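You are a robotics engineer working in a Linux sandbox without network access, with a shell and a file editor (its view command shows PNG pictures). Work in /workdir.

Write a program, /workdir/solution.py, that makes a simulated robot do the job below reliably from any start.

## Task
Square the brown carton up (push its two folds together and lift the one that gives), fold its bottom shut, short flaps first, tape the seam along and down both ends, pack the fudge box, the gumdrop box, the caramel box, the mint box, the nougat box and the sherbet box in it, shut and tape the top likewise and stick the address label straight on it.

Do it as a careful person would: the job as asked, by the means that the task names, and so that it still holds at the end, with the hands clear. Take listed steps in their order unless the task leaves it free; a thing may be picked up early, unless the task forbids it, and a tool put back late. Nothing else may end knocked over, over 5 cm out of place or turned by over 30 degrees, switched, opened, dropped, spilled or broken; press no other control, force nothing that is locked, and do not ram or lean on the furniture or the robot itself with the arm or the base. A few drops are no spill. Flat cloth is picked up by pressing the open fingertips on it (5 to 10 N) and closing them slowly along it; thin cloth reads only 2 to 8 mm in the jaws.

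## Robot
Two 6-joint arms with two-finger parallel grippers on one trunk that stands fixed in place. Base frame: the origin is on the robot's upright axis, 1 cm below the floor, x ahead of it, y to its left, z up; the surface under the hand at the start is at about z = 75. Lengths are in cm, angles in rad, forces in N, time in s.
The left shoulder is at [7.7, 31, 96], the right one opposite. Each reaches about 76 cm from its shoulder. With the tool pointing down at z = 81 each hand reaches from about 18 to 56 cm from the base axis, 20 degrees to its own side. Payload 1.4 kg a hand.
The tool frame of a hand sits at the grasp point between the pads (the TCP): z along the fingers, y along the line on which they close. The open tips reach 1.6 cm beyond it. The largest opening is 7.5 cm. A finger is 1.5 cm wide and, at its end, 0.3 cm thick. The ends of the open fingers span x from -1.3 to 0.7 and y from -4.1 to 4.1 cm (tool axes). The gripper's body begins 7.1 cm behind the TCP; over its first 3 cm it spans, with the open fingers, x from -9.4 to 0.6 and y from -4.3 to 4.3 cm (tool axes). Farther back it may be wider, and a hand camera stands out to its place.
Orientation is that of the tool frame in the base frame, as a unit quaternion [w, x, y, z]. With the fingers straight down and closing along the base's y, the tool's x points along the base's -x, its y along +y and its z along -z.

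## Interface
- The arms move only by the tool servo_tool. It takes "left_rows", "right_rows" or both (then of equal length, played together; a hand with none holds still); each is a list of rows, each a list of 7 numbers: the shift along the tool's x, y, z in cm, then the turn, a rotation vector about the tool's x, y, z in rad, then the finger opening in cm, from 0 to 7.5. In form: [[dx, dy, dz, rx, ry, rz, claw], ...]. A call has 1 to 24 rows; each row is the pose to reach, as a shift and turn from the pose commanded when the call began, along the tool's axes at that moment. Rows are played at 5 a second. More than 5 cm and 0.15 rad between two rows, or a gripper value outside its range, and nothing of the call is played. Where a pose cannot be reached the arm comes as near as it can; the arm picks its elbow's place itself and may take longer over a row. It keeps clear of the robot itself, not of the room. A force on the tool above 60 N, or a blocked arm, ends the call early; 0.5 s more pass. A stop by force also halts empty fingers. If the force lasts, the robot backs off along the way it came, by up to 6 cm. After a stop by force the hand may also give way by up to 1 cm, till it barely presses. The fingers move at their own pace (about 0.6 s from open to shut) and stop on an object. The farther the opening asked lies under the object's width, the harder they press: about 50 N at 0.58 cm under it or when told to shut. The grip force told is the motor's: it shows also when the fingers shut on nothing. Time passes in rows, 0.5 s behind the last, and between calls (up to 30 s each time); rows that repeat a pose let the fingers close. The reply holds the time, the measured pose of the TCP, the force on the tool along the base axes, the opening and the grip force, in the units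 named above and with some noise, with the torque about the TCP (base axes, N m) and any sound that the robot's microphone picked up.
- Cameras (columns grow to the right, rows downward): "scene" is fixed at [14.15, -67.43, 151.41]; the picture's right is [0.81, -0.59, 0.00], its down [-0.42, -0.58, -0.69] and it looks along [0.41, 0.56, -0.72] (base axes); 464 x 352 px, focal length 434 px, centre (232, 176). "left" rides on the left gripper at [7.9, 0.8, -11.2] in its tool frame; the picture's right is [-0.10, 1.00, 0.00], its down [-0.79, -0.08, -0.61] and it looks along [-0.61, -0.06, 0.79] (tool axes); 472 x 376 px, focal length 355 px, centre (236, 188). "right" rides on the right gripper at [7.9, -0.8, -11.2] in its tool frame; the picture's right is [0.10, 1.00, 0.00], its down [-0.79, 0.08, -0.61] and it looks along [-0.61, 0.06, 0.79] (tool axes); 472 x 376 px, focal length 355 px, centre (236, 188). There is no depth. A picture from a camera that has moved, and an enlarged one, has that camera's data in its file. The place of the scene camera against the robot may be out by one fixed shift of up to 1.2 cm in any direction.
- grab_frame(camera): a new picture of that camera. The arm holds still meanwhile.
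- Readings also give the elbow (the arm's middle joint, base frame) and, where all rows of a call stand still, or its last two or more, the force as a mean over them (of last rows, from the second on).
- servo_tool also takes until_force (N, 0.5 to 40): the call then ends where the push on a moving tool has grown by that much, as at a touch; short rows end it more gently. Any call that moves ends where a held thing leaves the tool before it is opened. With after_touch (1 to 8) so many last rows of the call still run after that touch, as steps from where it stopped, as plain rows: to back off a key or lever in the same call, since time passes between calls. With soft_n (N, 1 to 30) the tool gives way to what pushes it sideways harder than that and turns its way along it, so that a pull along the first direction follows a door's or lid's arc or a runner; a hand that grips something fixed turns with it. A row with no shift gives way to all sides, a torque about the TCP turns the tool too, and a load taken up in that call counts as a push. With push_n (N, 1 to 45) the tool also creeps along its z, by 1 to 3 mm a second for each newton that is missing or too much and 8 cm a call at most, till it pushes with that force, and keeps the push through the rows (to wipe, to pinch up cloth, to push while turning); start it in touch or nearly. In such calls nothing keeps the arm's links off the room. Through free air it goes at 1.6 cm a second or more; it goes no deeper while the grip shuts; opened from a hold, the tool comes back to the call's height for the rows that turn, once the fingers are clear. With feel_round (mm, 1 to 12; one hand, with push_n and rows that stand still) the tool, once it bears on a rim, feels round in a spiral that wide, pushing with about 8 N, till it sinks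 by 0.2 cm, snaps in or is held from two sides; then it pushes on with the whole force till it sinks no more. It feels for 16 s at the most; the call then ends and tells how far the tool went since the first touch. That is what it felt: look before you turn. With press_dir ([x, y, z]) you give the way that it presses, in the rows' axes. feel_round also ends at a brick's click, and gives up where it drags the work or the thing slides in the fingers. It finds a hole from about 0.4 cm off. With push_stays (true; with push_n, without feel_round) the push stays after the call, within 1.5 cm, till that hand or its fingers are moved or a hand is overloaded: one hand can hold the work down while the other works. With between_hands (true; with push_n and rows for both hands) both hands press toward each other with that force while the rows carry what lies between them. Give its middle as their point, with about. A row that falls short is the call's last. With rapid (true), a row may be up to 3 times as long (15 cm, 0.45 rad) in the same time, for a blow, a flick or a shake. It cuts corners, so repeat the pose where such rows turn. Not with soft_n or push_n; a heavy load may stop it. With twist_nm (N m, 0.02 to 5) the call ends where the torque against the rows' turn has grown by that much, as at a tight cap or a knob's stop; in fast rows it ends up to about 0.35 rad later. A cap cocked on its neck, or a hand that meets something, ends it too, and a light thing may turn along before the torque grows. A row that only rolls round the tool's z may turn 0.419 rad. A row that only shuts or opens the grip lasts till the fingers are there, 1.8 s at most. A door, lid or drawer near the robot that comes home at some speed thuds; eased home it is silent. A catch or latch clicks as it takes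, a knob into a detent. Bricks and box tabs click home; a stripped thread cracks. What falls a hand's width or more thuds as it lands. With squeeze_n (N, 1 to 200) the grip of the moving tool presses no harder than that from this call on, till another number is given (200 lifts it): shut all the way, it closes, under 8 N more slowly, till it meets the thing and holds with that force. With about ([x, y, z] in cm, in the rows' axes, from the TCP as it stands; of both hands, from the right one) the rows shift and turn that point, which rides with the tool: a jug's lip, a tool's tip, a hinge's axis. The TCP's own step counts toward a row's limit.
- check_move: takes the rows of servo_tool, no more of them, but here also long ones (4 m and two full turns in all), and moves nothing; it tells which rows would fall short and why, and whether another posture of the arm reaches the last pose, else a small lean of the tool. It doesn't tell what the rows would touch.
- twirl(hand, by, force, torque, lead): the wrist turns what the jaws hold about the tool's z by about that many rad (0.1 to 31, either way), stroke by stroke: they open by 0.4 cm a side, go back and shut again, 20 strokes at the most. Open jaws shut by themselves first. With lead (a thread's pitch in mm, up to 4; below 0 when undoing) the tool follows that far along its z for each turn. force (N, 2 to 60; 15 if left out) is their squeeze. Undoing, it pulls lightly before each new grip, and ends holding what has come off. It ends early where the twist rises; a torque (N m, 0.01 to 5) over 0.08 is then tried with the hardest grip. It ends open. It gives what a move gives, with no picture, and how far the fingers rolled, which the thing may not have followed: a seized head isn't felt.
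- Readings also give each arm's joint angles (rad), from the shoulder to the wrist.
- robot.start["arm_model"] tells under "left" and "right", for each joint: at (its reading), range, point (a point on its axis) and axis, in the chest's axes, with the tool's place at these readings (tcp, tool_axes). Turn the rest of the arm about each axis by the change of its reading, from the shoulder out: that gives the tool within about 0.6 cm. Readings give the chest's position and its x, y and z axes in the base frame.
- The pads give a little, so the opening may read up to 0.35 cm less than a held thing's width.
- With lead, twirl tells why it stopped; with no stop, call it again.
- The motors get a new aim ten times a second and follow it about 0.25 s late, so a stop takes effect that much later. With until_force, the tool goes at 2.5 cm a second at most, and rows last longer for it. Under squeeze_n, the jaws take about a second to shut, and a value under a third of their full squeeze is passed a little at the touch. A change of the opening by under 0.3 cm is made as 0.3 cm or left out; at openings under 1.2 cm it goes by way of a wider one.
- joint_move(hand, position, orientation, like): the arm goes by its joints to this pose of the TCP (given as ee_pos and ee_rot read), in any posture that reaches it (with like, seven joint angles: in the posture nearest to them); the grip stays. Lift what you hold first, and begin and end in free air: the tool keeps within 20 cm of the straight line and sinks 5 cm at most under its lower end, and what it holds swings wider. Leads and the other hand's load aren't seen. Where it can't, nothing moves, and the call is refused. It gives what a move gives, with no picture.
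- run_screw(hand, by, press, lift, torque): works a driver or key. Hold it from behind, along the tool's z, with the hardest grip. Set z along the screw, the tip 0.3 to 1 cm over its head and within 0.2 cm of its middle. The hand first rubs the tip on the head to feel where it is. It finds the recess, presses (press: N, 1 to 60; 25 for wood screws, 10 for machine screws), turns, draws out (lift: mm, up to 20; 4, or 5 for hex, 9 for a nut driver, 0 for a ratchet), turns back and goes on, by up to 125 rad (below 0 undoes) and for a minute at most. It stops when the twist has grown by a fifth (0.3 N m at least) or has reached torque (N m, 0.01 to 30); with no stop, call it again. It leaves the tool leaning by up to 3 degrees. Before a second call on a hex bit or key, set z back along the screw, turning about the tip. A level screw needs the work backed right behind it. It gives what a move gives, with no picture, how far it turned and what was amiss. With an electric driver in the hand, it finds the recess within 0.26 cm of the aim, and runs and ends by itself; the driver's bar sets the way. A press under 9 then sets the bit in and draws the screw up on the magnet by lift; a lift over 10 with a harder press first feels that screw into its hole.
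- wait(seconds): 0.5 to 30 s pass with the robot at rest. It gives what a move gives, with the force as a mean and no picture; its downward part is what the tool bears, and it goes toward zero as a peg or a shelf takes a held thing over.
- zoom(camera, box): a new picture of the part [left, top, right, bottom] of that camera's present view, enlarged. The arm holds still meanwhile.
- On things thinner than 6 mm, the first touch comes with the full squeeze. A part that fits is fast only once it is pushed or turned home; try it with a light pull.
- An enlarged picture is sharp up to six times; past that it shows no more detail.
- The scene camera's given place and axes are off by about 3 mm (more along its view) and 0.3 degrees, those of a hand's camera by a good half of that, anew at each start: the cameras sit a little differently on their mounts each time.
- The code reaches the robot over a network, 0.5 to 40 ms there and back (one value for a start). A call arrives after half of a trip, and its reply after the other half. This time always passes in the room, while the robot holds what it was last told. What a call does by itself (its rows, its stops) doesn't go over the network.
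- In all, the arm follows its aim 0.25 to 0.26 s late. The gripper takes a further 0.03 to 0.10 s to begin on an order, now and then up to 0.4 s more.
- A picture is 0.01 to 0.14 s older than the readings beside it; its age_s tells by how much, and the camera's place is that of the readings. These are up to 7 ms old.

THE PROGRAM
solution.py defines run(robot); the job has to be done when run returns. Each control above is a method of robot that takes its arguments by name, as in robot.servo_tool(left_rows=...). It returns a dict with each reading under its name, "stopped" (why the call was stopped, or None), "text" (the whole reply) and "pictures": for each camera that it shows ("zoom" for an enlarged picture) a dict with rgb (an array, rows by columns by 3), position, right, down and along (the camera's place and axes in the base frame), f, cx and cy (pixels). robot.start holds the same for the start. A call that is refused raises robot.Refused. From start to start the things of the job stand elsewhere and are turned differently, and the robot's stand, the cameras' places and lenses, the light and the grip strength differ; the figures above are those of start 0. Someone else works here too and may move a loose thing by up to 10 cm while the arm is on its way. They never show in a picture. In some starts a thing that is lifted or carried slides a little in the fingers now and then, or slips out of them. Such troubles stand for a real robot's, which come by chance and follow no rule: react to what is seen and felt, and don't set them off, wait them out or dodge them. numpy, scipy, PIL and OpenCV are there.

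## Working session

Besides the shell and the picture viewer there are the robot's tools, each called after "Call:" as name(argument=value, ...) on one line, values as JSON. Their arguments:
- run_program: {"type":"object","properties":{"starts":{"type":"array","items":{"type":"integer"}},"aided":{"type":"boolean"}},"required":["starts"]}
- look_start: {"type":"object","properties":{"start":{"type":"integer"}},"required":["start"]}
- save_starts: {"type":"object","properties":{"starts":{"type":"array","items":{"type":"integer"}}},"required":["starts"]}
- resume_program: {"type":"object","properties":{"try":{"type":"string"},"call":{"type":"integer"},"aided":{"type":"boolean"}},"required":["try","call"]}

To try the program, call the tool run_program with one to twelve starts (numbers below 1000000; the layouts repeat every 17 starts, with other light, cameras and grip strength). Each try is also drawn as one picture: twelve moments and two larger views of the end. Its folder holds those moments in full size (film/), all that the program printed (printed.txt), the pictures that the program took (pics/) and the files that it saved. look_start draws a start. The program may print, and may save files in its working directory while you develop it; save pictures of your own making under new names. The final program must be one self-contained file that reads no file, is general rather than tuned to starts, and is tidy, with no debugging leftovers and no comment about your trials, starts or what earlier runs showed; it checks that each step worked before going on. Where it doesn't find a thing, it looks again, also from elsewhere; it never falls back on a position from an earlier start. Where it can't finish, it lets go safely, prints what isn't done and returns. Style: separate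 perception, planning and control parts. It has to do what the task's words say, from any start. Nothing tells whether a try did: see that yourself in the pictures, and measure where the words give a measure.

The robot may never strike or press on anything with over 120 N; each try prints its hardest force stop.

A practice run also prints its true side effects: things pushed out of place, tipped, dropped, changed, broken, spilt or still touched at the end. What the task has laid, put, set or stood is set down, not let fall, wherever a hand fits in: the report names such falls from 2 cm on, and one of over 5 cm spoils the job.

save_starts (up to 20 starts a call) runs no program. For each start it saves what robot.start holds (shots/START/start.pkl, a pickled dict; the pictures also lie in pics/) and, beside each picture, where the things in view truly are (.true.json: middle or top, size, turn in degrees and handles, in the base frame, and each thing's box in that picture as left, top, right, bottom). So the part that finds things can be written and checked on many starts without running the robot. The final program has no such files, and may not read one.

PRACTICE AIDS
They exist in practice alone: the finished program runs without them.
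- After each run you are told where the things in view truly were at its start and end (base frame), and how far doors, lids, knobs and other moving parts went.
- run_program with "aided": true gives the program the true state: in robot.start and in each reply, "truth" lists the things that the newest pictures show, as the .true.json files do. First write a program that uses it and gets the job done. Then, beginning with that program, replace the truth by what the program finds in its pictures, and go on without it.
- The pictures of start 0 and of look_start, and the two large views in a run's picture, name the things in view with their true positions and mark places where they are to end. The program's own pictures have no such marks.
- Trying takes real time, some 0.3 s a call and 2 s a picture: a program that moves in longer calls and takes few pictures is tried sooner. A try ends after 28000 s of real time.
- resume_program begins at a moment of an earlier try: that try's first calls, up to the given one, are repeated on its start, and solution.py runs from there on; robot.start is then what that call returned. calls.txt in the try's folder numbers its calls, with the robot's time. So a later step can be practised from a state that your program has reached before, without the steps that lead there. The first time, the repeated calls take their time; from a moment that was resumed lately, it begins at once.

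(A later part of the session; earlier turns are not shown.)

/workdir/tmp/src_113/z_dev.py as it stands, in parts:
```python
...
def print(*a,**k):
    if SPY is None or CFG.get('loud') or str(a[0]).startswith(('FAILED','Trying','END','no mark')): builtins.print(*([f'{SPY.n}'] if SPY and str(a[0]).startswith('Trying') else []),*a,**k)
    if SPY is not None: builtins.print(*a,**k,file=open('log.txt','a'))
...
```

```bash
cd /workdir && ./show Hands
```

```text
# h_control.py
class Hands:
    """Moves the tools to true poses; the arm models turn these into what the motors should read."""

    def __init__(self, robot):
        self.robot = robot
        self.reading = dict(robot.start)
        self.ideal = {hand: Arm(hand) for hand in HANDS}
        self.arm = dict(self.ideal)
        self.order = {hand: self.read_pose(hand) for hand in HANDS}
        self.sent = dict(self.order)
        self.sense = dict.fromkeys(HANDS, np.zeros(6))
        self.gap = dict.fromkeys(HANDS, OPEN)
        self.load = dict.fromkeys(HANDS)
        self.pinching = dict.fromkeys(HANDS, False)
        self.holding_down = dict.fromkeys(HANDS, False)
        self.adrift = set()

    def call(self, control, **arguments):
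        try:
            reply = getattr(self.robot, control)(**arguments)
        except self.robot.Refused as refusal:
            raise Trouble(f'{control} was refused: {refusal}') from refusal
        self.reading.update(reply)
        return reply

    def read_pose(self, hand):
        w, x, y, z = self.reading[f'{hand}_ee_rot']
        return pose(self.reading[f'{hand}_ee_pos'], Rotation.from_quat([x, y, z, w]).as_matrix())

    def joints(self, hand):
        return self.ideal[hand].solve(self.read_pose(hand))[0]

    def ordered_joints(self, hand):
        return self.ideal[hand].solve(self.order[hand])[0]

    def tool(self, hand):
        return self.arm[hand].tool(self.joints(hand))

    def fingertip(self, hand):
        return apply(self.tool(hand), FINGERTIP)

    def opening(self, hand):
        return self.reading[f'{hand}_finger_gap']

    def holds(self, hand):
        """Whether the fingers, told once more to shut, still meet something thick."""
        self.play({hand: [self.order[hand]] * 8})
        return self.opening(hand) > 1

    def busy(self, hand):
        return self.pinching[hand] or self.holding_down[hand]

    def balls(self, hand):
        """They cover the arm as it is and as it is aimed, since the robot keeps the aims of its arms apart."""
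        middles, radii = self.arm[hand].balls(np.array([self.joints(hand), self.ordered_joints(hand)]), self.opening(hand), self.load[hand])
        return np.vstack(middles), np.tile(radii, 2)

    def pressing(self, hand, tool, force):
        return self.arm[hand].exerting(tool, (force, FINGERTIP))

    def wait(self, seconds):
        self.call('wait', seconds=seconds)

    def move(self, step=3., turn=0.13, **goals):
        """Straight through the poses given for each hand, by at most `step` and `turn` a row."""
        corners = {hand: [self.order[hand]] for hand in goals}
        for hand, tools in goals.items():
            joints, margins = self.arm[hand].solve(np.reshape(tools, (-1, 4, 4)))
            if margins.min() < -0.15:
                raise Trouble(f'a pose is out of the {hand} arm\'s reach')
            corners[hand] += list(self.ideal[hand].tool(np.clip(joints, *JOINT_RANGE)))
        self.play(in_steps(corners, step, turn))

    def lower(self, hand, tool, heights):
        """Down by way of these heights over the pose, making up for what the hand strays; gives how high it stays."""
        trim = np.zeros(3)
        for goal in shift(z=heights) @ tool:
            self.move(**{hand: pose(trim) @ goal}, step=1.2)
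            miss = place_of(goal - self.tool(hand))
            trim = np.clip(trim + miss, -1.5, 1.5)
        return -miss[2]

    def insist(self, **goals):
        """A move of open fingers. The robot stops it if card that was between both pads comes free; it then goes on."""
        try:
            self.move(**goals)
        except Trouble as trouble:
            if 'left the tool' not in str(trouble):
                raise
            self.move(**goals)

    def play(self, paths, **options):
        aims = {}
        for hand, path in paths.items():
            aims[hand], self.sense[hand] = self.ideal[hand].leading(np.array([self.order[hand], *path]), self.sense[hand])
            aims[hand][0] = self.sent[hand]
        aims = in_steps(aims, 4.95, 0.148)
        count = len(next(iter(aims.values())))
        for batch in np.array_split(np.arange(count), -(-count // 24)):
            self.send({hand: [poses[index] for index in batch] for hand, poses in aims.items()}, **options)
        self.order.update({hand: path[-1] for hand, path in paths.items()})

    def send(self, aims, gaps=None, **options):
        reply = self.call('servo_tool', **options, **{f'{hand}_rows': self.rows(hand, aims[hand], gaps) for hand in aims})
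        self.adrift.update(hand for hand in HANDS if reply['stopped'] or f'{hand} hand out of reach' in reply['text'])
        self.sent.update({hand: aims[hand][-1] for hand in aims})
        if reply['stopped']:
            for hand in aims:
                self.count_from(hand, self.read_pose(hand))
            raise Trouble(f'a move was cut short ({reply["stopped"]})')

    def count_from(self, hand, order):
        self.order[hand], self.sent[hand], self.sense[hand] = order, order, np.zeros(6)

    def aim_anew(self, hand, order):
        """After a stop or a shortfall, the pose from which the robot counts its rows is not known. This sets it."""
        x, y, z, w = Rotation.from_matrix(order[:3, :3]).as_quat().tolist()
        self.count_from(hand, self.read_pose(hand))
        with contextlib.suppress(Trouble):
            if not self.call('joint_move', hand=hand, position=place_of(order).tolist(), orientation=[w, x, y, z])['stopped']:
                self.count_from(hand, order)
                self.adrift.remove(hand)

    def rows(self, hand, aims, gaps):
        start = self.sent[hand]
        return [[*apply(inverse(start), place_of(aim)).round(4).tolist(), *turn_between(start, aim).round(6).tolist(), float(gap)]
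                for aim, gap in zip(aims, gaps or itertools.repeat(self.gap[hand]))]

    def grip(self, squeeze=200, **gaps):
        gaps = {hand: gap for hand, gap in gaps.items() if gap != self.gap[hand]}
        if gaps:
            self.gap.update(gaps)
            self.play({hand: [self.order[hand]] for hand in gaps}, squeeze_n=squeeze)

    def grip_gently(self, hand, width):
        """Take hold of thin card of about this width; gives whether the fingers met it.

        The jaws close by steps of 0.3 cm, and a whole step into the card would crush it. So single steps are taken
        from ever narrower openings till one ends in a light squeeze, which is then kept up.
        """
        start = min(OPEN - 0.4, width + 0.8)
        while start > width - 0.6:
            self.gap[hand] = start
            self.send({hand: [self.sent[hand]] * 2}, gaps=[start + 0.4, start])
            start = min(start, self.opening(hand) + 0.02)
            self.grip(**{hand: self.opening(hand) - 0.21})
            force = self.reading[f'{hand}_finger_force']
            if force > GENTLE + 0.3:
                self.grip(GENTLE, **{hand: 0})
                return True
            start -= np.clip((GENTLE + 1 - force) / 38, 0.03, 0.1)
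        return False

    def pinch(self, hand):
        self.pinching[hand] = True
        self.grip(**{hand: 0})

    def unpinch(self, hand, clear):
        self.grip(**{hand: PINCH_GAP})
        self.pinching[hand] = False
        self.move(**{hand: clear}, step=2)

    def draw_back(self, hand, distance, way=None):
        """Along the fingers or the given way, as far as the arm can."""
        tool = self.tool(hand)
        tools = pose(np.outer(np.linspace(0, distance, 9), -tool[:3, 2] if way is None else unit(way))) @ tool
        self.move(**{hand: tools[max(0, np.cumprod(self.arm[hand].solve(tools)[1] > -0.02).sum() - 1)]}, step=2)

    def travel(self, hand, goal, room, step=4.5):
        """To a tool pose or a posture, round whatever is in the room."""
        arm = self.arm[hand]
        if goal.ndim == 2:
            goal, margin = arm.solve(goal)
            if margin < -0.03:
                raise Trouble(f'a goal is out of the {hand} arm\'s reach')
        if hand in self.adrift:
            self.aim_anew(hand, self.read_pose(hand))
        start, goal = np.clip([self.ordered_joints(hand), goal], *JOINT_RANGE)
        if np.abs(goal - start).max() < 0.003:
            return
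        room = replace(room, balls=self.balls(OTHER[hand]))
        poses = self.ideal[hand].tool(plan_route(arm, start, goal, room, self.opening(hand), self.load[hand]))
        path = [poses[0]]
        for before, after in zip(poses, poses[1:]):
            if norm(place_of(after) - place_of(path[-1])) > step or norm(turn_between(path[-1], after)) > 0.032 * step:
                path.append(before)
        self.play({hand: path[1:] + [poses[-1]]})
        miss = norm(place_of(poses[-1] - self.read_pose(hand)))
        if miss > 2.5 and self.load[hand] is None:
            self.adrift.add(hand)
        if hand in self.adrift:
            if miss > 4:
                raise Trouble(f'the {hand} arm fell short of its goal')
            self.aim_anew(hand, poses[-1])
```

```bash
cd /workdir && ./show plan_hold plan_seam_hold gun_on_seam tape_depths plan_closing_spot gun_load room_of like_gun && grep -n "HANGING_GRASP\|^TAB\|FIRST_DIP, \|^ASIDE\|^REST" src/[a-g]*.py | head -20 && cat tmp/gp.py
```

```text
# f_planning.py
def plan_hold(arm, point, room, force, height, least=0.):
    """The pose in which a shut fingertip presses down on the point, after it has come down from the height."""
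    return plan_touch(arm, [pose(point), pose(point + height * UP)], room, -force * UP, least=least)[0]
# g_plans.py
def plan_seam_hold(arm, carton, room):
    """The open fingers with one tip on each shut long flap, near the left end."""
    along, pitch, skew, flip = grid([-6, -7.5, -9], np.arange(0, 51, 5), [0, -10, 10, -20, 20], [0, 180])
    tools = fingertip_at(carton.point(along, 0, carton.top), carton.frame @ rot_z(skew) @ rot_y(180 - pitch) @ rot_z(flip))
    comfort = rate_paths(arm, from_above(tools, 7), room, OPEN)
    return tools[best_of(comfort - 0.003 * np.abs(pitch - 25) - 0.004 * np.abs(skew), 'hold the flaps down')]
# g_plans.py
def gun_on_seam(carton, along, up, dip):
    """The gun's pose with its roller at this place in the seam's plane; at a dip of 90 it hangs plumb."""
    return carton.frame @ shift(along, 0, up) @ rot_x(90) @ rot_z(-dip) @ pose(-Gun.ROLLER)
# e_find.py
def tape_depths(carton, views):
    """How much deeper the brown is on the seam's line than beside it: up the right end, along the top, down the left.

    Glare can wash it out, so the clearest view counts. It is NaN where no view shows it.
    """
    downs = np.array([3.5, 2.5, 1.5])
    points = np.vstack([vec(carton.end, 0, carton.top - downs), vec(np.linspace(10.5, -10.5, 8), 0, carton.top),
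                        vec(-carton.end, 0, carton.top - downs[::-1])])
    normals = np.repeat([X, UP, -X], (3, 8, 3), 0) @ carton.frame[:3, :3].T
    points = apply(carton.frame, points[:, None] + vec(0, [-1, -0.6, 0.6, 1, -6, -5, 5, 6], 0))
    depths = np.full(len(points), np.nan)
    for view in views:
        pixels = view.project(points)
        depth = view.sample(view.tint, pixels) @ unit(view.brown)
        shown = (view.shows(pixels) & ~view.sample(view.hidden, pixels) & (depth > 0.15)).all(1)
        shown &= (unit(place_of(view.frame) - points[:, 0]) * normals).sum(1) > 0.4
        depths = np.fmax(depths, np.where(shown, depth[:, :4].mean(1) - depth[:, 4:].mean(1), np.nan))
    return depths
# g_plans.py
def plan_closing_spot(arms, place, upright):
    """Where one end of the carton is folded shut and taped, within good reach of both hands."""
    spots, merit = rate_work_spots(arms, place, upright)
    return spots.moved_to(spots.frame[best_of(merit - 0.004 * np.hypot(spots.x - 42, spots.y + 7), 'tape the carton on the table')])
# g_plans.py
def gun_load(grasp):
    return np.c_[apply(inverse(grasp), Gun.BALLS[:, :3]), Gun.BALLS[:, 3]]
# f_planning.py
def room_of(place, *without):
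    return Room(place.table, tuple(block for thing in place.things(*without) for block in thing.blocks()))
# e_find.py
def like_gun(view):
    """Where the picture is overexposed, any warm tint may be its red. Beside a table that is all white, pink is."""
    red, blue = np.moveaxis(view.tint, -1, 0)
    washed_out = (view.level[..., 0] > GLARE) & (red - blue > 0.05)
    if np.mean(view.level.min(-1)[~view.hidden] > GLARE) > 0.2:
        washed_out = (view.level[..., 0] > GLARE - 0.1) * (blue > -0.25 - red) * (blue > -0.5) * 2 * ramp(red - blue, 0.03, 0.12)
    return np.maximum(2 * like_hue(view, RED, 0.25, 29), washed_out) - 1
src/b_arm.py:18:ASIDE = {hand: np.array([-1.1 * SIDE[hand], -0.4, 1.8, 1.1, 0, 0]) for hand in HANDS}
src/b_arm.py:19:REST = {hand: np.array([-2.05 * SIDE[hand], -0.5, 1.95, 1.1, 0, 0]) for hand in HANDS}
src/g_plans.py:10:HANGING_GRASP = shift(10, 0, -0.8) @ rot_y(165) @ rot_z(180)      # the tool in the gun's frame, turned so that the gun can hang
src/g_plans.py:41:TAB = 5.7                           # how far the tape goes down each end
src/g_plans.py:42:FIRST_DIP, LAST_DIP = 98, 46
src/g_plans.py:54:    wall, grasp = spots.end + Gun.ROLLER_RADIUS, HANGING_GRASP
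src/g_plans.py:83:                           for grasp in (HANGING_GRASP, plan_gun_grasp(arm, room, place.gun)[0])))
"""list the right-hand pictures taken with the gun in hand"""
import glob,re,os,json
def held():
    out=[]
    for d in sorted(glob.glob('runs/1[0-9][0-9]_start*')):
        if not os.path.exists(d+'/log.txt'): continue
        L=open(d+'/log.txt').read()
        calls=[l.split() for l in open(d+'/calls.txt')] if os.path.exists(d+'/calls.txt') else []
        pics=sorted(glob.glob(d+'/pics/*.png'),key=lambda f:int(os.path.basename(f).split('_')[0]))
        pics=[p for p in pics if int(os.path.basename(p).split('_')[0])>0]
        shots=[int(c[0]) for c in calls if len(c)>3 and c[0].isdigit() and c[3] in('grab_frame','zoom')]
        for m in re.finditer(r'(\d+) gun slide (\S+)\n.*?centre (\[.*?\]) handle (\[.*?\])',L):
            n=int(m[1])
            if n in shots and len(shots)==len(pics): out.append((d,n,pics[shots.index(n)],float(m[2]),[float(x) for x in m[3][1:-1].split()],[float(x) for x in m[4][1:-1].split()]))
            else: print('?',d,n,len(shots),len(pics))
    return out
if __name__=='__main__':
    from mont import mont
    H=held(); print(len(H))
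    mont([h[2] for h in H if h[0][5:8]=='113'][:20],'tmp/m.png',5,0.65)
```

```bash
cd /workdir && ./show View Sighting search agreement && ./show Carton
```

```text
# d_vision.py
class View:
    """A picture, its camera's pose, and where the robot may be in the way.

    A tint is (log red/green, log blue/green): shading hardly changes it.
    """

    def __init__(self, picture, frame):
        self.frame, self.focal = frame, picture['f']
        self.centre = np.array([picture['cx'], picture['cy']]) - 0.5
        self.level = np.log(cv2.GaussianBlur(picture['rgb'].astype(np.float32), (0, 0), 0.8) + 4)
        self.light = self.level.max(-1)
        self.tint = self.level[..., ::2] - self.level[..., 1:2]
        self.size = np.array(self.light.shape[::-1])
        self.hidden = np.zeros(self.light.shape, bool)
        self.may_be_carton = ~self.hidden
        self.grey, self.brown, self.table_light = np.zeros(2), CARTON_TINT, np.median(self.light)

    def rays(self, pixels):
        """Unit directions in the camera's frame."""
        slope = (pixels - self.centre) / self.focal
        return unit(vec(slope[..., 0], slope[..., 1], 1))

    def pixels(self, seen):
        """Pixels of points given in the camera's frame."""
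        return seen[..., :2] / np.maximum(seen[..., 2:], 0.1) * self.focal + self.centre

    def project(self, points):
        return self.pixels(apply(inverse(self.frame), points))

    def on_level(self, pixels, height):
        rays = self.rays(pixels) @ self.frame[:3, :3].T
        return place_of(self.frame) + rays * (height - self.frame[2, 3]) / np.minimum(rays[..., 2:], -1e-3)

    def shows(self, pixels):
        return ((pixels >= 0) & (pixels <= self.size - 1)).all(-1)

    def sample(self, image, pixels):
        index = np.clip(np.rint(pixels), 0, self.size - 1).astype(int)
        return image[index[..., 1], index[..., 0]]

    def lattice(self, step=1):
        return np.dstack(np.meshgrid(np.arange(0, self.size[0], step), np.arange(0, self.size[1], step)))

    def hide(self, middles, radii):
        mask = self.hidden.astype(np.uint8)
        for seen, radius in zip(apply(inverse(self.frame), middles), radii):
            if seen[2] > 2 * radius:
                size = self.focal * radius * norm(seen) / seen[2] ** 2
                cv2.circle(mask, np.rint(self.pixels(seen)).astype(int).tolist(), int(size), 1, -1)
        self.hidden = mask > 0

    def beside(self, carton):
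        """Make the view ready for a search for other things, which a carton that is not flat may hide."""
        seen = apply(inverse(self.frame), carton.faces())
        mask = beyond_outline(seen, self.rays(self.lattice()).reshape(-1, 3)) < 1 / norm(seen).mean()
        self.may_be_carton = mask.reshape(self.hidden.shape)
        if carton.corner > 8:
            ground = apply(inverse(self.frame), self.on_level(self.lattice().reshape(-1, 2), carton.table + 1))
            self.hidden = self.hidden | (cv2.dilate(covered(seen, ground).reshape(self.hidden.shape).astype(np.uint8), np.ones((9, 9))) > 0)
        return self
# d_vision.py
class Sighting:
    """What one view says about one thing.

    `likeness` gives for each pixel how much it looks like the thing: from -1, over 0 where the
    picture cannot tell, to 1.
    """

    def __init__(self, view, likeness):
        self.view = view
        self.likeness = np.where(view.hidden, np.maximum(likeness, 0), likeness).astype(np.float32)

    def attend(self, points, slack):
        """Prepare to score guesses that lie within `slack` of the points."""
        view = self.view
        self.density = view.focal / norm(points.mean(0) - place_of(view.frame))
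        pixels = view.project(points)
        low = np.clip(pixels.min(0) - slack * self.density, 0, view.size - 1)
        high = np.clip(pixels.max(0) + slack * self.density, low + 1, view.size)
        step = max(1., np.sqrt(np.prod(high - low) / 1500))
        spots = np.stack(grid(np.arange(low[0], high[0], step), np.arange(low[1], high[1], step)), -1)
        spots += np.random.default_rng(0).uniform(-0.5, 0.5, spots.shape) * step
        self.rays = view.rays(spots)
        self.gains = view.sample(cv2.GaussianBlur(self.likeness, (0, 0), step / 4), spots) * (step / self.density) ** 2
        slopes = [cv2.Sobel(view.level, cv2.CV_32F, *order, scale=1 / 8) for order in ((1, 0), (0, 1))]
        reach = max(1, int(0.2 * self.density))
        self.edges = np.stack([cv2.GaussianBlur(
            cv2.dilate(ramp(np.abs(slopes[0] * np.float32(cos(angle)) + slopes[1] * np.float32(sin(angle))).max(-1),
                            0.015, 0.06) * ~view.hidden, np.ones((2 * reach + 1,) * 2)), (0, 0), reach)
            for angle in range(0, 180, 30)]) - 0.3 * ~view.hidden

    def score(self, faces):
        """For each guess: the area of likeness that it covers, and the length of edges that it explains."""
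        seen = apply(inverse(self.view.frame), faces)
        area = (beyond_outline(seen, self.rays) < 0) @ self.gains
        starts = seen.reshape(len(seen), -1, 1, 3)
        runs = np.roll(seen, -1, -2).reshape(starts.shape) - starts
        points = starts + runs * np.linspace(0.1, 0.9, 5)[:, None]
        pixels = self.view.pixels(points)
        ways = pixels[:, :, 3:4] - pixels[:, :, 2:3]
        bins = np.rint(np.arctan2(ways[..., 0], -ways[..., 1]) * 6 / np.pi).astype(int) % 6
        index = np.clip(np.rint(pixels), 0, self.view.size - 1).astype(int)
        shown = self.view.shows(pixels) & ~covered(seen, points.reshape(len(seen), -1, 3)).reshape(pixels.shape[:-1])
        length = (self.edges[bins, index[..., 1], index[..., 0]] * shown * norm(ways)).sum((1, 2)) / self.density
        return area + 0.3 * length

    def contour(self, near=None, most=250):
        """Rays along the border of what looks like the thing, where nothing hides it."""
        inside = (self.likeness > 0).astype(np.uint8)
        inside = cv2.morphologyEx(inside, cv2.MORPH_OPEN, np.ones((3, 3)))
        border = (inside > cv2.erode(inside, np.ones((3, 3)))) & (cv2.erode(self.likeness, np.ones((5, 5))) < -0.4)
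        pixels = np.argwhere(border & ~self.view.hidden)[:, ::-1]
        smooth = cv2.GaussianBlur(self.likeness, (0, 0), 1.)
        slope = np.stack([self.view.sample(cv2.Sobel(smooth, cv2.CV_32F, *order, scale=1 / 8), pixels)
                          for order in ((1, 0), (0, 1))], -1)
        depth = np.clip(self.view.sample(smooth, pixels) / (norm(slope) + 1e-6), -2, 2)
        rays = self.view.rays(pixels - depth[:, None] * unit(slope))
        if near is not None:
            faces, slack = near
            seen = apply(inverse(self.view.frame), faces)
            rays = rays[np.abs(beyond_outline(seen, rays)) * norm(seen).mean() < slack]
        return rays[::len(rays) // most + 1]
# d_vision.py
def search(thing, spread, sightings, rounds=12, crowd=120):
    """Vary the fields named in `spread` until the thing fits the sightings; gives it and its score."""
    names, sigma = list(spread), np.array(list(spread.values()), float)
    start = np.array([getattr(thing, name) for name in names], float)
    for sighting in sightings:
        sighting.attend(thing.faces().reshape(-1, 3), 3 + 2 * spread.get('x', 0))

    def scores(guesses):
        faces = varied(thing, names, guesses).faces()
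        return sum(sighting.score(faces) for sighting in sightings) - 0.1 * norm((guesses - start) / sigma) ** 2

    dice = np.random.default_rng(0)
    guesses = np.vstack([start, start + sigma * dice.normal(size=(3 * crowd, len(names)))])
    values = scores(guesses)
    for reach, axis in zip(np.geomspace(0.7, 0.06, rounds), itertools.cycle(np.eye(len(names), dtype=bool))):
        best = np.argsort(-values)[:crowd // 8]
        steps = dice.standard_t(2, size=(crowd, len(names))) * (dice.random((crowd, len(names))) < 0.5)
        first, second, third = guesses[dice.choice(best, (3, crowd))]
        fresh = first + 0.5 * (second - third) * dice.random((crowd, 1)) + 0.6 * reach * sigma * steps
        sweep = np.where(axis, np.linspace(start - 3 * sigma, start + 3 * sigma, 17), guesses[best[0]])
        fresh = np.vstack([np.clip(fresh, start - 3 * sigma, start + 3 * sigma), sweep])
        guesses, values = np.vstack([guesses[best], fresh]), np.r_[values[best], scores(fresh)]
    return varied(thing, names, guesses[values.argmax()]), values.max()
# d_vision.py
def agreement(thing, sighting):
    """The share of the thing's visible outline that looks like it, and the share of it that is visible."""
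    view, corners = sighting.view, thing.faces().reshape(-1, 3)
    pixels = np.clip(view.project(corners), -view.size, 2 * view.size)
    spots = np.stack(grid(*np.linspace(pixels.min(0), pixels.max(0), 40).T), -1)
    spots = spots[beyond_outline(apply(inverse(view.frame), thing.faces()), view.rays(spots)) < 0]
    likeness = view.sample(sighting.likeness, spots) * view.shows(spots)
    return (likeness > 0).sum() / max(1, (likeness != 0).sum()), (likeness != 0).sum() / max(1, len(spots))
# c_things.py
class Carton(Thing):
    """The carton. Its frame is on the table under its middle, x along its length to the right.

    The flap angles are those of the end that is worked on, from 0 (open) to 90 (shut). That end is
    on top, or faces the robot while the carton is lying.
    """
    corner: float = 2.          # angle between the walls: 0 flat, 90 square
    N: float = 0.
    R: float = 0.
    F: float = 0.
    L: float = 0.
    lying: bool = True
    other_end_shut: bool = False
    contents: tuple = ()        # boxes, in the carton's frame

    length = property(lambda self: 24.0 * self.scale)       # inside measures
    width = property(lambda self: 17.0 * self.scale)
    wall = property(lambda self: 10.1 * self.scale)
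    flap = property(lambda self: self.width / 2)
    rim = property(lambda self: self.wall + (CARD / 2 if self.other_end_shut else self.flap))
    top = property(lambda self: self.rim + CARD / 2)        # of the shut long flaps
    end = property(lambda self: self.length / 2 + CARD)     # x of the right wall's outside

    def span(self, name):
        return self.length if name in 'NF' else self.width

    def holds(self, box):
        return (np.abs(apply(inverse(self.frame), box.place))[:2] < (self.length / 2, self.width / 2)).all()

    def opened_to(self, corner):
        """The lying carton after its walls have swung up, the lowest one staying in place."""
        moved = self.frame @ shift(self.width / 2 * (cos(corner) - cos(self.corner)))
        return replace(self.moved_to(moved), corner=corner)

    def rolled(self):
        """The carton with a taped bottom: on its side if it stood bottom up, and the other way round."""
        return replace(self, lying=not self.lying, other_end_shut=not self.lying, **dict.fromkeys(FLAPS, 90. * self.lying))

    def hinge(self, name):
        """Frame in the middle of a flap's crease: x along it, y inward, z along the open flap."""
        tube = self.frame
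        if self.lying:
            whole = self.rim + self.flap
            tube = tube @ shift(0, whole / 2, CARD + self.width / 2 * sin(self.corner)) @ rot_x(90)
        if name in 'FL':
            tube = tube @ rot_z(180)
        if name in 'NF':
            middle = shift(-self.width / 2 * cos(self.corner), -self.width / 2 * sin(self.corner), self.rim)
        else:
            middle = shift(self.length / 2, 0, self.rim - CARD) @ rot_z(self.corner)
        return tube @ middle @ shift(y=-CARD / 2)

    def flap_frame(self, name, angle=None):
        return self.hinge(name) @ rot_x(-np.asarray(getattr(self, name) if angle is None else angle))

    def panels(self):
        """Frame, half width and half height of the four walls and then of the four flaps."""
        heights = [self.rim if name in 'NF' else self.rim - 1.5 * CARD for name in FLAPS]
        walls = [(self.hinge(name) @ shift(z=-height / 2), self.span(name) / 2, height / 2)
                 for name, height in zip(FLAPS, heights)]
        return walls + [(self.flap_frame(name) @ shift(z=self.flap / 2), self.span(name) / 2 - CARD, self.flap / 2)
                        for name in FLAPS]

    def faces(self):
        outsides = [apply(frame, vec(wide, CARD / 2, high)[..., None, :] * CORNERS[FACES[2]])
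                    for frame, wide, high in self.panels()]
        if self.other_end_shut and not self.lying:
            outsides.append(apply(self.frame, rectangle(self.length, self.width)))
        return np.stack(np.broadcast_arrays(*outsides), -3)

    def blocks(self, without=''):
        card = [Block(frame, vec(wide, CARD / 2, high))
                for name, (frame, wide, high) in zip('....' + FLAPS, self.panels()) if name not in without]
        return card + [Block(self.frame @ box.middle, box.size / 2) for box in self.contents]

    def sweep(self, name):
        """Blocks that cover the way of a flap as it is shut."""
        return [replace(self, **{name: angle}).blocks()[4 + FLAPS.index(name)] for angle in range(15, 91, 15)]
```

```bash
cd /workdir && export PYTHONPATH=$PYTHONPATH:.:tmp OMP_NUM_THREADS=1 OPENBLAS_NUM_THREADS=1 && python - <<'E'
import glob,re,numpy as np
rows=[]
for d in sorted(glob.glob('runs/1[01][0-9]_start*')):
    try: L=open(d+'/log.txt').read()
    except: continue
    for m in re.finditer(r'(\d+) gun slide (\S+)\n.*?centre (\[.*?\]) handle (\[.*?\])',L):
        c=[float(x) for x in m[3][1:-1].split()]; h=[float(x) for x in m[4][1:-1].split()]
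        rows.append((d[5:],float(m[2]),c,h))
print(len(rows))
for d,s,c,h in rows:
    tilt=np.degrees(np.arctan2(c[2]-h[2],c[0]-h[0])); 
    if abs(tilt)>4 or abs(c[2])>0.7: print(d,s,c,h,round(tilt,1))
c=np.array([r[2] for r in rows]);h=np.array([r[3] for r in rows]);print(np.median(c,0),np.median(h,0),c.std(0),h.std(0))
E
./show viewpoints varied Thing; grep -n "gun_slide" -B3 -A12 src/z_dev.py | head -70
```

```text
37
112_start124 -0.3 [-0.1, -0.1, 0.1] [5.9, -0.0, 0.1] 180.0
112_start124 -0.7 [0.3, 0.0, 0.2] [6.3, 0.0, 0.2] 180.0
112_start126 -1.0 [1.0, 0.6, -0.4] [7.0, 0.8, -0.9] 175.2
112_start126 -0.9 [0.8, 0.5, -0.2] [6.8, 0.6, -0.7] 175.2
112_start128 -0.8 [0.2, -0.1, 0.1] [6.2, -0.0, 0.1] 180.0
112_start128 -0.7 [0.3, 0.0, 0.2] [6.3, 0.1, 0.3] -179.0
112_start136 -0.5 [0.4, 0.1, -0.5] [6.4, 0.1, -0.7] 178.1
112_start136 0.1 [0.3, 0.1, -0.5] [6.3, 0.1, -0.6] 179.0
112_start138 -1.1 [0.5, -0.0, 0.2] [6.5, 0.1, 0.2] 180.0
112_start138 -0.8 [0.5, -0.1, 0.2] [6.4, 0.1, 0.4] -178.1
112_start139 0.8 [0.6, 0.1, -0.3] [6.6, 0.0, -0.3] 180.0
112_start139 1.3 [0.1, 0.1, -0.2] [6.1, 0.1, -0.3] 179.0
112_start140 0.9 [0.9, 0.2, -0.5] [7.0, 0.3, 0.1] -174.4
112_start140 -1.7 [0.7, 0.3, 0.1] [6.6, 0.4, -0.2] 177.1
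112_start140 -1.2 [0.6, 0.1, 0.2] [6.6, 0.2, 0.0] 178.1
113_start120 -0.7 [0.2, 0.2, 0.3] [6.2, 0.2, 0.1] 178.1
113_start120 -1.7 [0.4, 0.3, 0.5] [6.4, 0.3, 0.3] 178.1
113_start120 -1.6 [0.3, 0.3, 0.4] [6.3, 0.4, 0.2] 178.1
113_start124 -1.5 [0.3, -0.0, 0.3] [6.3, 0.1, 0.3] 180.0
113_start124 0.2 [-0.1, -0.1, 0.3] [5.9, 0.0, 0.3] 180.0
113_start130 -0.3 [0.2, -1.0, -0.4] [6.2, -1.1, -0.5] 179.0
113_start130 1.8 [-16.3, -4.3, -6.7] [7.0, -0.9, -1.8] -168.1
113_start130 1.8 [-16.3, -4.3, -7.0] [6.7, -0.9, -1.7] -167.0
113_start140 0.9 [0.7, 0.2, 0.1] [6.7, 0.3, -0.1] 178.1
113_start140 0.8 [0.8, 0.2, -0.8] [6.8, 0.2, 0.3] -169.6
113_start142 -0.3 [0.5, 0.3, -0.2] [6.5, 0.3, -0.5] 177.1
113_start142 -0.9 [0.2, 0.3, -0.5] [6.2, 0.3, -0.7] 178.1
113_start142 -1.0 [0.5, 0.1, -0.3] [6.5, 0.4, -0.5] 178.1
113_start144 -0.7 [1.1, 0.3, 0.1] [7.1, 0.4, 0.5] -176.2
113_start144 -0.8 [0.3, 0.2, 0.5] [6.3, 0.4, 0.4] 179.0
113_start145 -1.7 [0.1, -0.0, 0.2] [6.1, 0.0, 0.2] 180.0
113_start146 -1.2 [0.4, 0.4, 0.5] [6.4, 0.5, 0.4] 179.0
113_start146 -1.2 [0.7, 0.3, 0.5] [6.7, 0.4, 0.4] 179.0
113_start148 1.2 [0.3, 0.5, -0.4] [6.3, 0.4, -0.7] 177.1
113_start148 -1.0 [0.3, 0.3, -0.5] [6.3, 0.3, -0.7] 178.1
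113_start149 -0.5 [0.8, 0.3, -0.2] [6.7, 0.5, -0.2] 180.0
113_start149 -1.2 [1.0, 0.2, -0.2] [6.8, 0.4, -0.3] 179.0
[0.4 0.2 0.1] [6.4 0.2 0. ] [3.80096678 1.03739433 1.58062595] [0.29852327 0.38311705 0.55074158]
# f_planning.py
def viewpoints(hand, arm, target, distances, room, steepness=45):
    """Postures from which the hand's camera looks past the fingertips at the target."""
    camera = hand_camera(hand)
    sight = ATTITUDES[:, :3, :3] @ camera[:3, :3] @ unit([0, -0.2, 1])
    steep = sight[:, 2] < -sin(steepness)
    ranges = np.random.default_rng(0).uniform(*distances, (steep.sum(), 1))
    tools = pose(target - sight[steep] * ranges, ATTITUDES[steep, :3, :3]) @ pose(-place_of(camera))
    joints, margins = arm.solve(tools)
    joints = joints[(margins > 0.12) & (np.abs(joints[:, 0]) < 1.3) & (joints[:, 1] > -0.3)]
    return joints[room.clearances(*arm.balls(joints, OPEN)).min(-1) > 3.5]
# d_vision.py
def varied(thing, names, values):
    return replace(thing, **dict(zip(names, np.moveaxis(values, -1, 0))))
# c_things.py
class Thing:
    """Something on the table. While it is being looked for, its fields may be arrays of guesses."""
    x: float
    y: float
    table: float
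    yaw: float
    scale: float = 1.

    frame = property(lambda self: shift(self.x, self.y, self.table) @ rot_z(self.yaw))
    place = property(lambda self: vec(self.x, self.y, self.table))

    def point(self, along, across, up):
        return self.place + (self.frame[..., :3, :3] @ vec(along, across, up)[..., None])[..., 0]

    def way(self, along, across, up):
        return self.point(along, across, up) - self.place

    def moved_to(self, frame):
        return replace(self, x=frame[0, 3], y=frame[1, 3], yaw=bearing(frame[:3, 0]))

    def is_near(self, other, distance, angle):
        return norm(self.place - other.place) < distance and abs(wrap(self.yaw - other.yaw)) < angle

    def ground(self):
        """Points just over the table under the corners and sides of its blocks."""
        points = np.vstack([apply(block.frame, block.half * vec(*grid([-1, 0, 1], [-1, 0, 1]), 0)) for block in self.blocks()])
        return vec(points[:, 0], points[:, 1], self.table + 1.5)

    def pushed(self, spot, far):
        """The thing after a push along x of a frame that is given in its own. Unless that aims at its footing, it turns."""
        middle, radius = self.footing
        ahead, beside, _ = apply(inverse(spot), middle) + 1e-4
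        lever = beside + radius ** 2 / beside
        pivot = spot @ shift(ahead, lever)
        return self.moved_to(self.frame @ pivot @ rot_z(np.degrees(far / lever)) @ inverse(pivot))

    def patch(self, along, across, step=3.):
        """Points just over the table that cover a rectangle, given by its limits in this thing's frame."""
        spans = [np.linspace(*limits, int(np.ptp(limits) / step) + 2) for limits in (along, across)]
        return apply(self.frame, vec(*grid(*spans), 1.5))
101-_around(Taper,'tape_first_half',lambda s:gun_in_hand('start'),lambda s,r:gun_in_hand('half'))
102-_around(Taper,'tape_second_half',None,lambda s,r:gun_in_hand('end'))
103-_around(Taper,'roll',None,lambda s,r,*st:print('     ',SPY.n,np.round(st[-1],1),s.roller().round(1)))
104:_around(Eyes,'gun_slide',None,lambda s,r,*a:print('  ',SPY.n,'gun slide %.1f'%r))
105-_mv=Hands.move
106-def _move(s,*a,**k):
107-    who=sys._getframe(1); tag=f'{who.f_code.co_name}:{who.f_lineno-who.f_code.co_firstlineno}'
108-    if SPY is not None and who.f_code.co_name in CFG.get('split',[]):
109-        hs=[h for h in HANDS if h in k]
110-        for i in range(len(np.reshape(k[hs[0]],(-1,4,4)))):
111-            _mv(s,*a,**{**k,**{h:np.reshape(k[h],(-1,4,4))[i] for h in hs}}); lag(f'. {tag}/{i}',hs); dbg('   =')
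112-            with contextlib.suppress(Exception): print('        ',tips())
113-        return
114-    try: return _mv(s,*a,**k)
115-    finally:
116-        if SPY is not None and 'G' in JOB.dev and who.f_code.co_name!='roll':
```

```bash
cd /workdir && export PYTHONPATH=$PYTHONPATH:.:tmp OMP_NUM_THREADS=1 OPENBLAS_NUM_THREADS=1 && cat src/z_dev.py | sed -n 1,100p; grep -n "^#\|gun slide" runs/113_start140/log.txt | cut -c1-100
```

```text
# ---- development harness (not in the final build) ----
import pickle, time, traceback
np.set_printoptions(precision=2, suppress=True, linewidth=160)
class Spy:
    def __init__(s, robot):
        s.r=robot; s.start=robot.start; s.Refused=robot.Refused; s.n=0; s.truth={}; s.fresh={}; s.log=[]; s.take(robot.start); s.said=set(); s.pics=0
    def take(s, r):
        s.last=r
        if 'truth' in r: s.fresh.update({t['name']:t for t in r['truth']}); s.truth.update(s.fresh)
    def __getattr__(s, name):
        def f(**k):
            s.n+=1; r=getattr(s.r,name)(**k)
            if name in('servo_tool','wait') and 'travel' not in [f.name for f in traceback.extract_stack()]: s.fresh={}
            s.take(r)
            if name in('grab_frame','zoom'): s.pics+=1
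            for l in r['text'].split('\n'):
                if not l.startswith(('left_','right_','clock','chest','left joints allow','right joints allow')) and 'times; it has' not in l and 'stops so far' not in l and l.strip() and l!='taken' and 'rip' not in l.split(): print(f'   [{s.n}]',l[:140])
            return r
        return f
import json, os, sys
CFG=json.load(open('/workdir/dev.json'))
WALLS={'front':(0,8.65),'back':(0,-8.65),'left':(-12.2,0),'right':(12.2,0)}
def true_carton(F):
    """middle, yaw, tilt, angles from the true state"""
    g=lambda n:F.get('brown carton '+n); A={n.split()[2][0]+n.split()[3][0]:t['now'] for n,t in F.items() if 'now' in t and n.startswith('brown')}
    th=A.get('rw',A.get('lw',180-A.get('bw',np.nan))); A['rw']=th; th=90 if np.isnan(th) else th; P,Q=[],[]
    for w,(x,y) in WALLS.items():
        c=np.array([x-y*cos(th),y*sin(th),0]); t=F.get('brown carton') if w=='front' else g(w+' wall'); d=np.array([np.sign(y),0,0]) if y else np.sign(x)*np.array([cos(th),-sin(th),0])
        if t: P.append(c); Q.append(t['centre'])
        for e,s in (('bottom',-1),('top',1)):
            t=g(f'{w} {e} flap')
            if t: p=c+[0,0,s*(4.7 if x else 5.07)]; P+=[p,p+8*s*d]; Q+=[t['pivot'],np.array(t['pivot'])+8*np.array(t['axis'])]
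    if len(P)<3: return None
    P,Q=np.array(P,float),np.array(Q,float); R=Rotation.align_vectors(Q-Q.mean(0),P-P.mean(0))[0].as_matrix()
    true_carton.R=R
    return Q.mean(0)-R@P.mean(0),wrap(bearing(R[:,0])+90,180)-90,np.degrees(np.arccos(min(1,abs(R[2,2])))),A
def tc(tag=''):
    t=true_carton(SPY.fresh)
    if t is None: return tag+' (no truth)'
    m,yaw,tilt,A=t; m=apply(JOB.dev['G'],m); end='t' if JOB.place.carton.other_end_shut else 'b'
    return f"{tag} T({m[0]:.1f},{m[1]:.1f},{yaw+bearing(JOB.dev['G'][:3,0]):.0f}) t{tilt:.0f} c{A.get('rw',A.get('lw',0)):.0f} "+' '.join(f'{k}{v:.0f}' for k,v in sorted(A.items()) if k[1]!='w' and abs(v)>1.5 and (k[1]==end or abs(v-90)>4))
def dbg(tag='',size=50,at=None):
    v=JOB.eyes.close_up(JOB.place.carton.point(0,0,12) if at is None else at,size); cv2.imwrite(f'dbg{SPY.n:04d}.png',np.clip(np.exp(v.level)-4,0,255).astype(np.uint8)[...,::-1] if 'zoom' not in SPY.last['pictures'] else SPY.last['pictures']['zoom']['rgb'][...,::-1])
    if tag!='': print('  ',SPY.n,tc(str(tag)))
def lag(tag='',hs=HANDS):
    h=JOB.hands; R=JOB.place.carton.frame[:3,:3]; F=lambda v,n=1:' '.join(f'{x:.{n}f}' for x in v)
    print('  ',SPY.n,tag,*[f"| {k[0]} tip {F(apply(inverse(JOB.place.carton.frame),h.fingertip(k)))} lag {F((apply(h.order[k],FINGERTIP)-apply(h.read_pose(k),FINGERTIP))@R)} F {F(np.array(h.reading[k+'_contact_force'])@R,0)} g{h.opening(k):.1f}/{h.reading[k+'_finger_force']:.0f}" for k in hs])
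def _wrap(cls,name,after):
    f=getattr(cls,name)
    def g(s,*a,**k):
        r=f(s,*a,**k); after(s,r,*a); return r
    setattr(cls,name,g)
def _seen(s,c,*a):
    if CFG.get('v',1) and 'G' in JOB.dev: print(f"  {SPY.n} see({c.x:.1f},{c.y:.1f},{c.yaw:.0f}) c{c.corner:.0f} "+' '.join(f'{n}{getattr(c,n):.0f}' for n in FLAPS if abs(getattr(c,n))>1.5),tc('|'))
_wrap(Eyes,'look_at_carton',_seen)
SHOTS=[]
_wrap(Eyes,'shoot',lambda s,r,*a:SHOTS.append(r))
def _logged(name):
    f=getattr(Eyes,name)
    def g(s,*a,**k):
        import copy
        del SHOTS[:]; before=copy.deepcopy(s.place); r=None
        try: r=f(s,*a,**k); return r
        finally:
            if SPY: save(f'look{SPY.n:04d}.pkl',dict(name=name,before=before,a=a,k=k,shots=SHOTS,r=r,truth=SPY.fresh,cal=s.calibration,G=JOB.dev.get('G')))
    setattr(Eyes,name,g)
for _n in ('look_at_carton','look_at_box','look_at_gun','look_at_label','look_at_laid_label','look_at_tape'): _logged(_n)
def _surveyed(s,r):
    t=SPY.truth.get('brown carton'); c=s.place.carton; JOB.dev['gun0']=SPY.truth.get('red tape gun')
    if t: m=apply(pose(t['centre'])@rot_z(t['yaw']),[8.5,0,0]); m[2]=t['foot_top_z'][0]; JOB.dev['G']=c.frame@inverse(pose(m)@rot_z(t['yaw']))
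_wrap(Eyes,'survey',_surveyed)
class _P(pickle.Pickler):
    def persistent_id(s,o):
        if isinstance(o,Spy): return 'SPY'
        if isinstance(o,type) and globals().get(o.__name__) is o: return o.__name__
class _U(pickle.Unpickler):
    def persistent_load(s,p): return globals()[p]
def save(name,o): _P(open(name,'wb')).dump(o)
def restore(name): return _U(open(name,'rb')).load()
SPY=None
import builtins
def print(*a,**k):
    if SPY is None or CFG.get('loud') or str(a[0]).startswith(('FAILED','Trying','END','no mark')): builtins.print(*([f'{SPY.n}'] if SPY and str(a[0]).startswith('Trying') else []),*a,**k)
    if SPY is not None: builtins.print(*a,**k,file=open('log.txt','a'))
def summary():
    T=SPY.truth; J=JOB; dbg('',40); t=true_carton(SPY.fresh) or true_carton(T); l=T['address label']; g=T.get('red tape gun'); g0=J.dev.get('gun0')
    print('END',tc(),'label',np.round(apply(inverse(pose(t[0])@rot_z(t[1])),l['centre']),1),'%.1f'%wrap(l['yaw']+90-t[1],180),l['foot_top_z'],'gun',g0 and (np.subtract(g['centre'],g0['centre']).round(1),g['yaw']-g0['yaw']))
def gun_in_hand(tag):
    J=JOB; h=J.hands; dbg('',50,h.tool('right')[:3,3]-8*UP); t=SPY.fresh.get('red tape gun')
    if t and 'handles' in t:
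        F=inverse(h.tool('right')@inverse(J.grasp))@J.dev['G']; print('  ',SPY.n,tag,'gun centre',(apply(F,t['centre'])-[15.35,1.69,0]).round(1),'handle',apply(F,t['handles'][0]).round(1),'roller',J.roller().round(1),tc())
def _around(cls,name,before=None,after=None):
    f=getattr(cls,name)
    def g(s,*a,**k):
        on=SPY is not None and 'G' in JOB.dev
        if on and before: before(s,*a)
        r=f(s,*a,**k)
        if on and after: after(s,r,*a)
        return r
    setattr(cls,name,g)
1:#0 look over the  @65 31s
7:#1 lay the tape g @86 3s
89:#2 make room for  @373 28s
121:#3 square the car @435 5s
129:#4 stand it botto @455 2s
150:#5 fold the short @521 6s
171:#6 fold the long  @583 7s
175:   598 gun slide 0.9
211:#7 tape the botto @649 5s
237:#8 lay the carton @726 8s
243:#9 stand it on it @743 1s
253:#10 spread the top @767 1s
266:#11 pack the fudge @811 2s
279:#12 pack the gumdr @849 2s
292:#13 pack the caram @887 3s
305:#14 pack the mint  @929 2s
318:#15 pack the nouga @967 2s
331:#16 pack the sherb @1005 2s
355:#17 fold the short @1075 9s
378:#18 fold the long  @1133 5s
382:   1148 gun slide 0.8
```

```bash
cd /workdir && export PYTHONPATH=$PYTHONPATH:.:tmp OMP_NUM_THREADS=1 OPENBLAS_NUM_THREADS=1 && sed -n 116,166p src/z_dev.py; cat build; ./show Job run
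```

```text
        if SPY is not None and 'G' in JOB.dev and who.f_code.co_name!='roll':
            lag('. '+tag,[h for h in HANDS if h in k or s.busy(h)])
            if {f.name for f in traceback.extract_stack()}&set(CFG.get('trace',[])): dbg('   =')
Hands.move=_move
PLAYS=[]
def _travelled(s,r,h,*a):
    if s.load[h] is None: PLAYS.append((h,s.ordered_joints(h),s.ideal[h].solve(s.sent[h])[0],s.joints(h))); save('plays.pkl',PLAYS)
_around(Hands,'travel',None,_travelled)
_around(Hands,'grip',None,lambda s,r,*a:a and print('  ',SPY.n,'gripped',[(s.opening(h),s.reading[h+'_finger_force']) for h in HANDS]))
_around(Hands,'aim_anew',lambda s,h,o:print('  ',SPY.n,'sync',h,place_of(s.order[h]-s.read_pose(h)).round(1)))
def _lab(s,l,*a):
    t=SPY.fresh.get('address label'); print('  ',SPY.n,'label (%.1f,%.1f,%.1f) b%.0f'%(l.x,l.y,l.yaw,l.bent),t and (apply(JOB.dev['G'],t['centre']).round(1),t['yaw']+90,t['foot_top_z']))
_around(Eyes,'look_at_laid_label',None,_lab); _around(Eyes,'look_at_label',None,_lab)
def _box(s,b,n):
    t=SPY.fresh.get(n+' box'); print('  ',SPY.n,n,'(%.1f,%.1f,%.0f)'%(b.x,b.y,b.yaw),b.size.round(1),t and ((place_of(b.middle)-apply(JOB.dev['G'],t['centre'])).round(1),round(wrap(b.yaw-t['yaw']-90,180)),t['size']))
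_around(Eyes,'look_at_box',None,_box)
def _packed(s,r,n):
    c=true_carton(SPY.fresh)
    if c: print('  ',SPY.n,'in:',*[f"{k[0]}{np.round(apply(inverse(pose(c[0])@rot_z(c[1])),t['centre']),1)}{wrap(t['yaw']+90-c[1],180):.0f}/{t['tilt']}" for k in BOXES for t in [SPY.fresh.get(k+' box')] if t and k not in s.place.boxes])
_around(Packer,'pack',None,_packed)
def run(robot):
    global SPY,JOB
    SPY=Spy(robot); first=0; key=lambda r:[r['clock'],r['left_ee_pos'],r['right_ee_pos']]
    if robot.start['clock']>0:
        import glob
        for f in sorted(glob.glob('/workdir/runs/*/mark*.json'))[::-1]:
            k=json.load(open(f))
            if abs(k[0]-robot.start['clock'])<4 and np.allclose(k[1:],key(robot.start)[1:],atol=.5): break
        else: print('no mark',key(robot.start)); return
        JOB,first,SPY.n,T=restore(f[:-4]+'pkl'); SPY.truth={**T,**SPY.truth}; N=Job(SPY)
        JOB.hands.__dict__.setdefault('sent',dict(JOB.hands.order))
        for a,b in ((JOB,N),(JOB.hands,N.hands),(JOB.eyes,N.eyes),(JOB.place,N.place)): a.__dict__.update({**b.__dict__,**a.__dict__})
    else: JOB=Job(SPY); JOB.dev={}
    for i,(what,step) in enumerate(JOB.steps()):
        if i<first: continue
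        t0=time.process_time()
        try: step()
        except Exception as e:
            print('FAILED',what,SPY.n,repr(e),' < '.join(f'{f.name}:{f.lineno}' for f in traceback.extract_tb(e.__traceback__)[::-1][:5])); save('fail.pkl',JOB)
            if 'G' in JOB.dev: dbg('end')
            return
        print(f'#{i} {what[:14]} @{SPY.n} {time.process_time()-t0:.0f}s'); save(f'mark{i}.pkl',(JOB,i+1,SPY.n,SPY.truth)); json.dump(key(JOB.hands.reading),open(f'mark{i}.json','w'))
        if i>=CFG.get('until',99): return
    if 'G' in JOB.dev: summary()


def tips():
    t=true_carton(SPY.fresh); h=JOB.hands
    return ' '.join(str(np.round(h.fingertip(k)[2]-JOB.place.table,1)) for k in HANDS)+' z%.1f'%(apply(JOB.dev['G'],t[0])[2]-JOB.place.table)+' inK '+' '.join(str(np.round(true_carton.R.T@(apply(inverse(JOB.dev['G']),h.fingertip(k))-t[0]),1)) for k in HANDS)


#!/bin/bash
# ./build [final | extra files]
cd /workdir
if [ "$1" = final ]; then cat src/[a-y]_*.py > solution.py; else cat src/[a-z]_*.py "$@" > solution.py; fi
echo "$@" > tmp/extras; python3 -m py_compile solution.py
# j_job.py
class Job(Folder, Packer, Taper, Labeller):

    def steps(self):
        return [('look over the table', self.survey),
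                ('lay the tape gun ready', self.ready_gun),
                ('make room for the carton', self.gather_boxes),
                ('square the carton up', self.square_up),
                ('stand it bottom up', self.stand_bottom_up),
                ('fold the short bottom flaps', self.fold_short_bottom_flaps),
                ('fold the long bottom flaps', self.fold_long_bottom_flaps),
                ('tape the bottom', self.tape),
                ('lay the carton on its side', self.lay_on_side),
                ('stand it on its bottom', self.stand_on_bottom),
                ('spread the top flaps', self.spread_flaps),
                *((f'pack the {name} box', lambda name=name: self.pack(name)) for name in BOXES),
                ('fold the short top flaps', self.fold_short_top_flaps),
                ('fold the long top flaps', self.fold_long_top_flaps),
                ('tape the top', self.tape),
                ('stick the label on', self.label),
                ('put the tape gun back', self.return_gun),
                ('take the hands clear', self.clear_hands)]
# j_job.py
def run(robot):
    job = Job(robot)
    steps = job.steps()
    for index, (_, step) in enumerate(steps):
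        try:
            step()
        except Trouble as trouble:
            job.let_go()
            print(f'Stopped, as {trouble}. Not done: ' + '; '.join(what for what, _ in steps[index:]))
            return
    print('The carton is packed, taped and labelled.')
# z_dev.py
def run(robot):
    global SPY,JOB
    SPY=Spy(robot); first=0; key=lambda r:[r['clock'],r['left_ee_pos'],r['right_ee_pos']]
    if robot.start['clock']>0:
        import glob
        for f in sorted(glob.glob('/workdir/runs/*/mark*.json'))[::-1]:
            k=json.load(open(f))
            if abs(k[0]-robot.start['clock'])<4 and np.allclose(k[1:],key(robot.start)[1:],atol=.5): break
        else: print('no mark',key(robot.start)); return
        JOB,first,SPY.n,T=restore(f[:-4]+'pkl'); SPY.truth={**T,**SPY.truth}; N=Job(SPY)
        JOB.hands.__dict__.setdefault('sent',dict(JOB.hands.order))
        for a,b in ((JOB,N),(JOB.hands,N.hands),(JOB.eyes,N.eyes),(JOB.place,N.place)): a.__dict__.update({**b.__dict__,**a.__dict__})
    else: JOB=Job(SPY); JOB.dev={}
    for i,(what,step) in enumerate(JOB.steps()):
        if i<first: continue
        t0=time.process_time()
        try: step()
        except Exception as e:
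            print('FAILED',what,SPY.n,repr(e),' < '.join(f'{f.name}:{f.lineno}' for f in traceback.extract_tb(e.__traceback__)[::-1][:5])); save('fail.pkl',JOB)
            if 'G' in JOB.dev: dbg('end')
            return
        print(f'#{i} {what[:14]} @{SPY.n} {time.process_time()-t0:.0f}s'); save(f'mark{i}.pkl',(JOB,i+1,SPY.n,SPY.truth)); json.dump(key(JOB.hands.reading),open(f'mark{i}.json','w'))
        if i>=CFG.get('until',99): return
    if 'G' in JOB.dev: summary()
```

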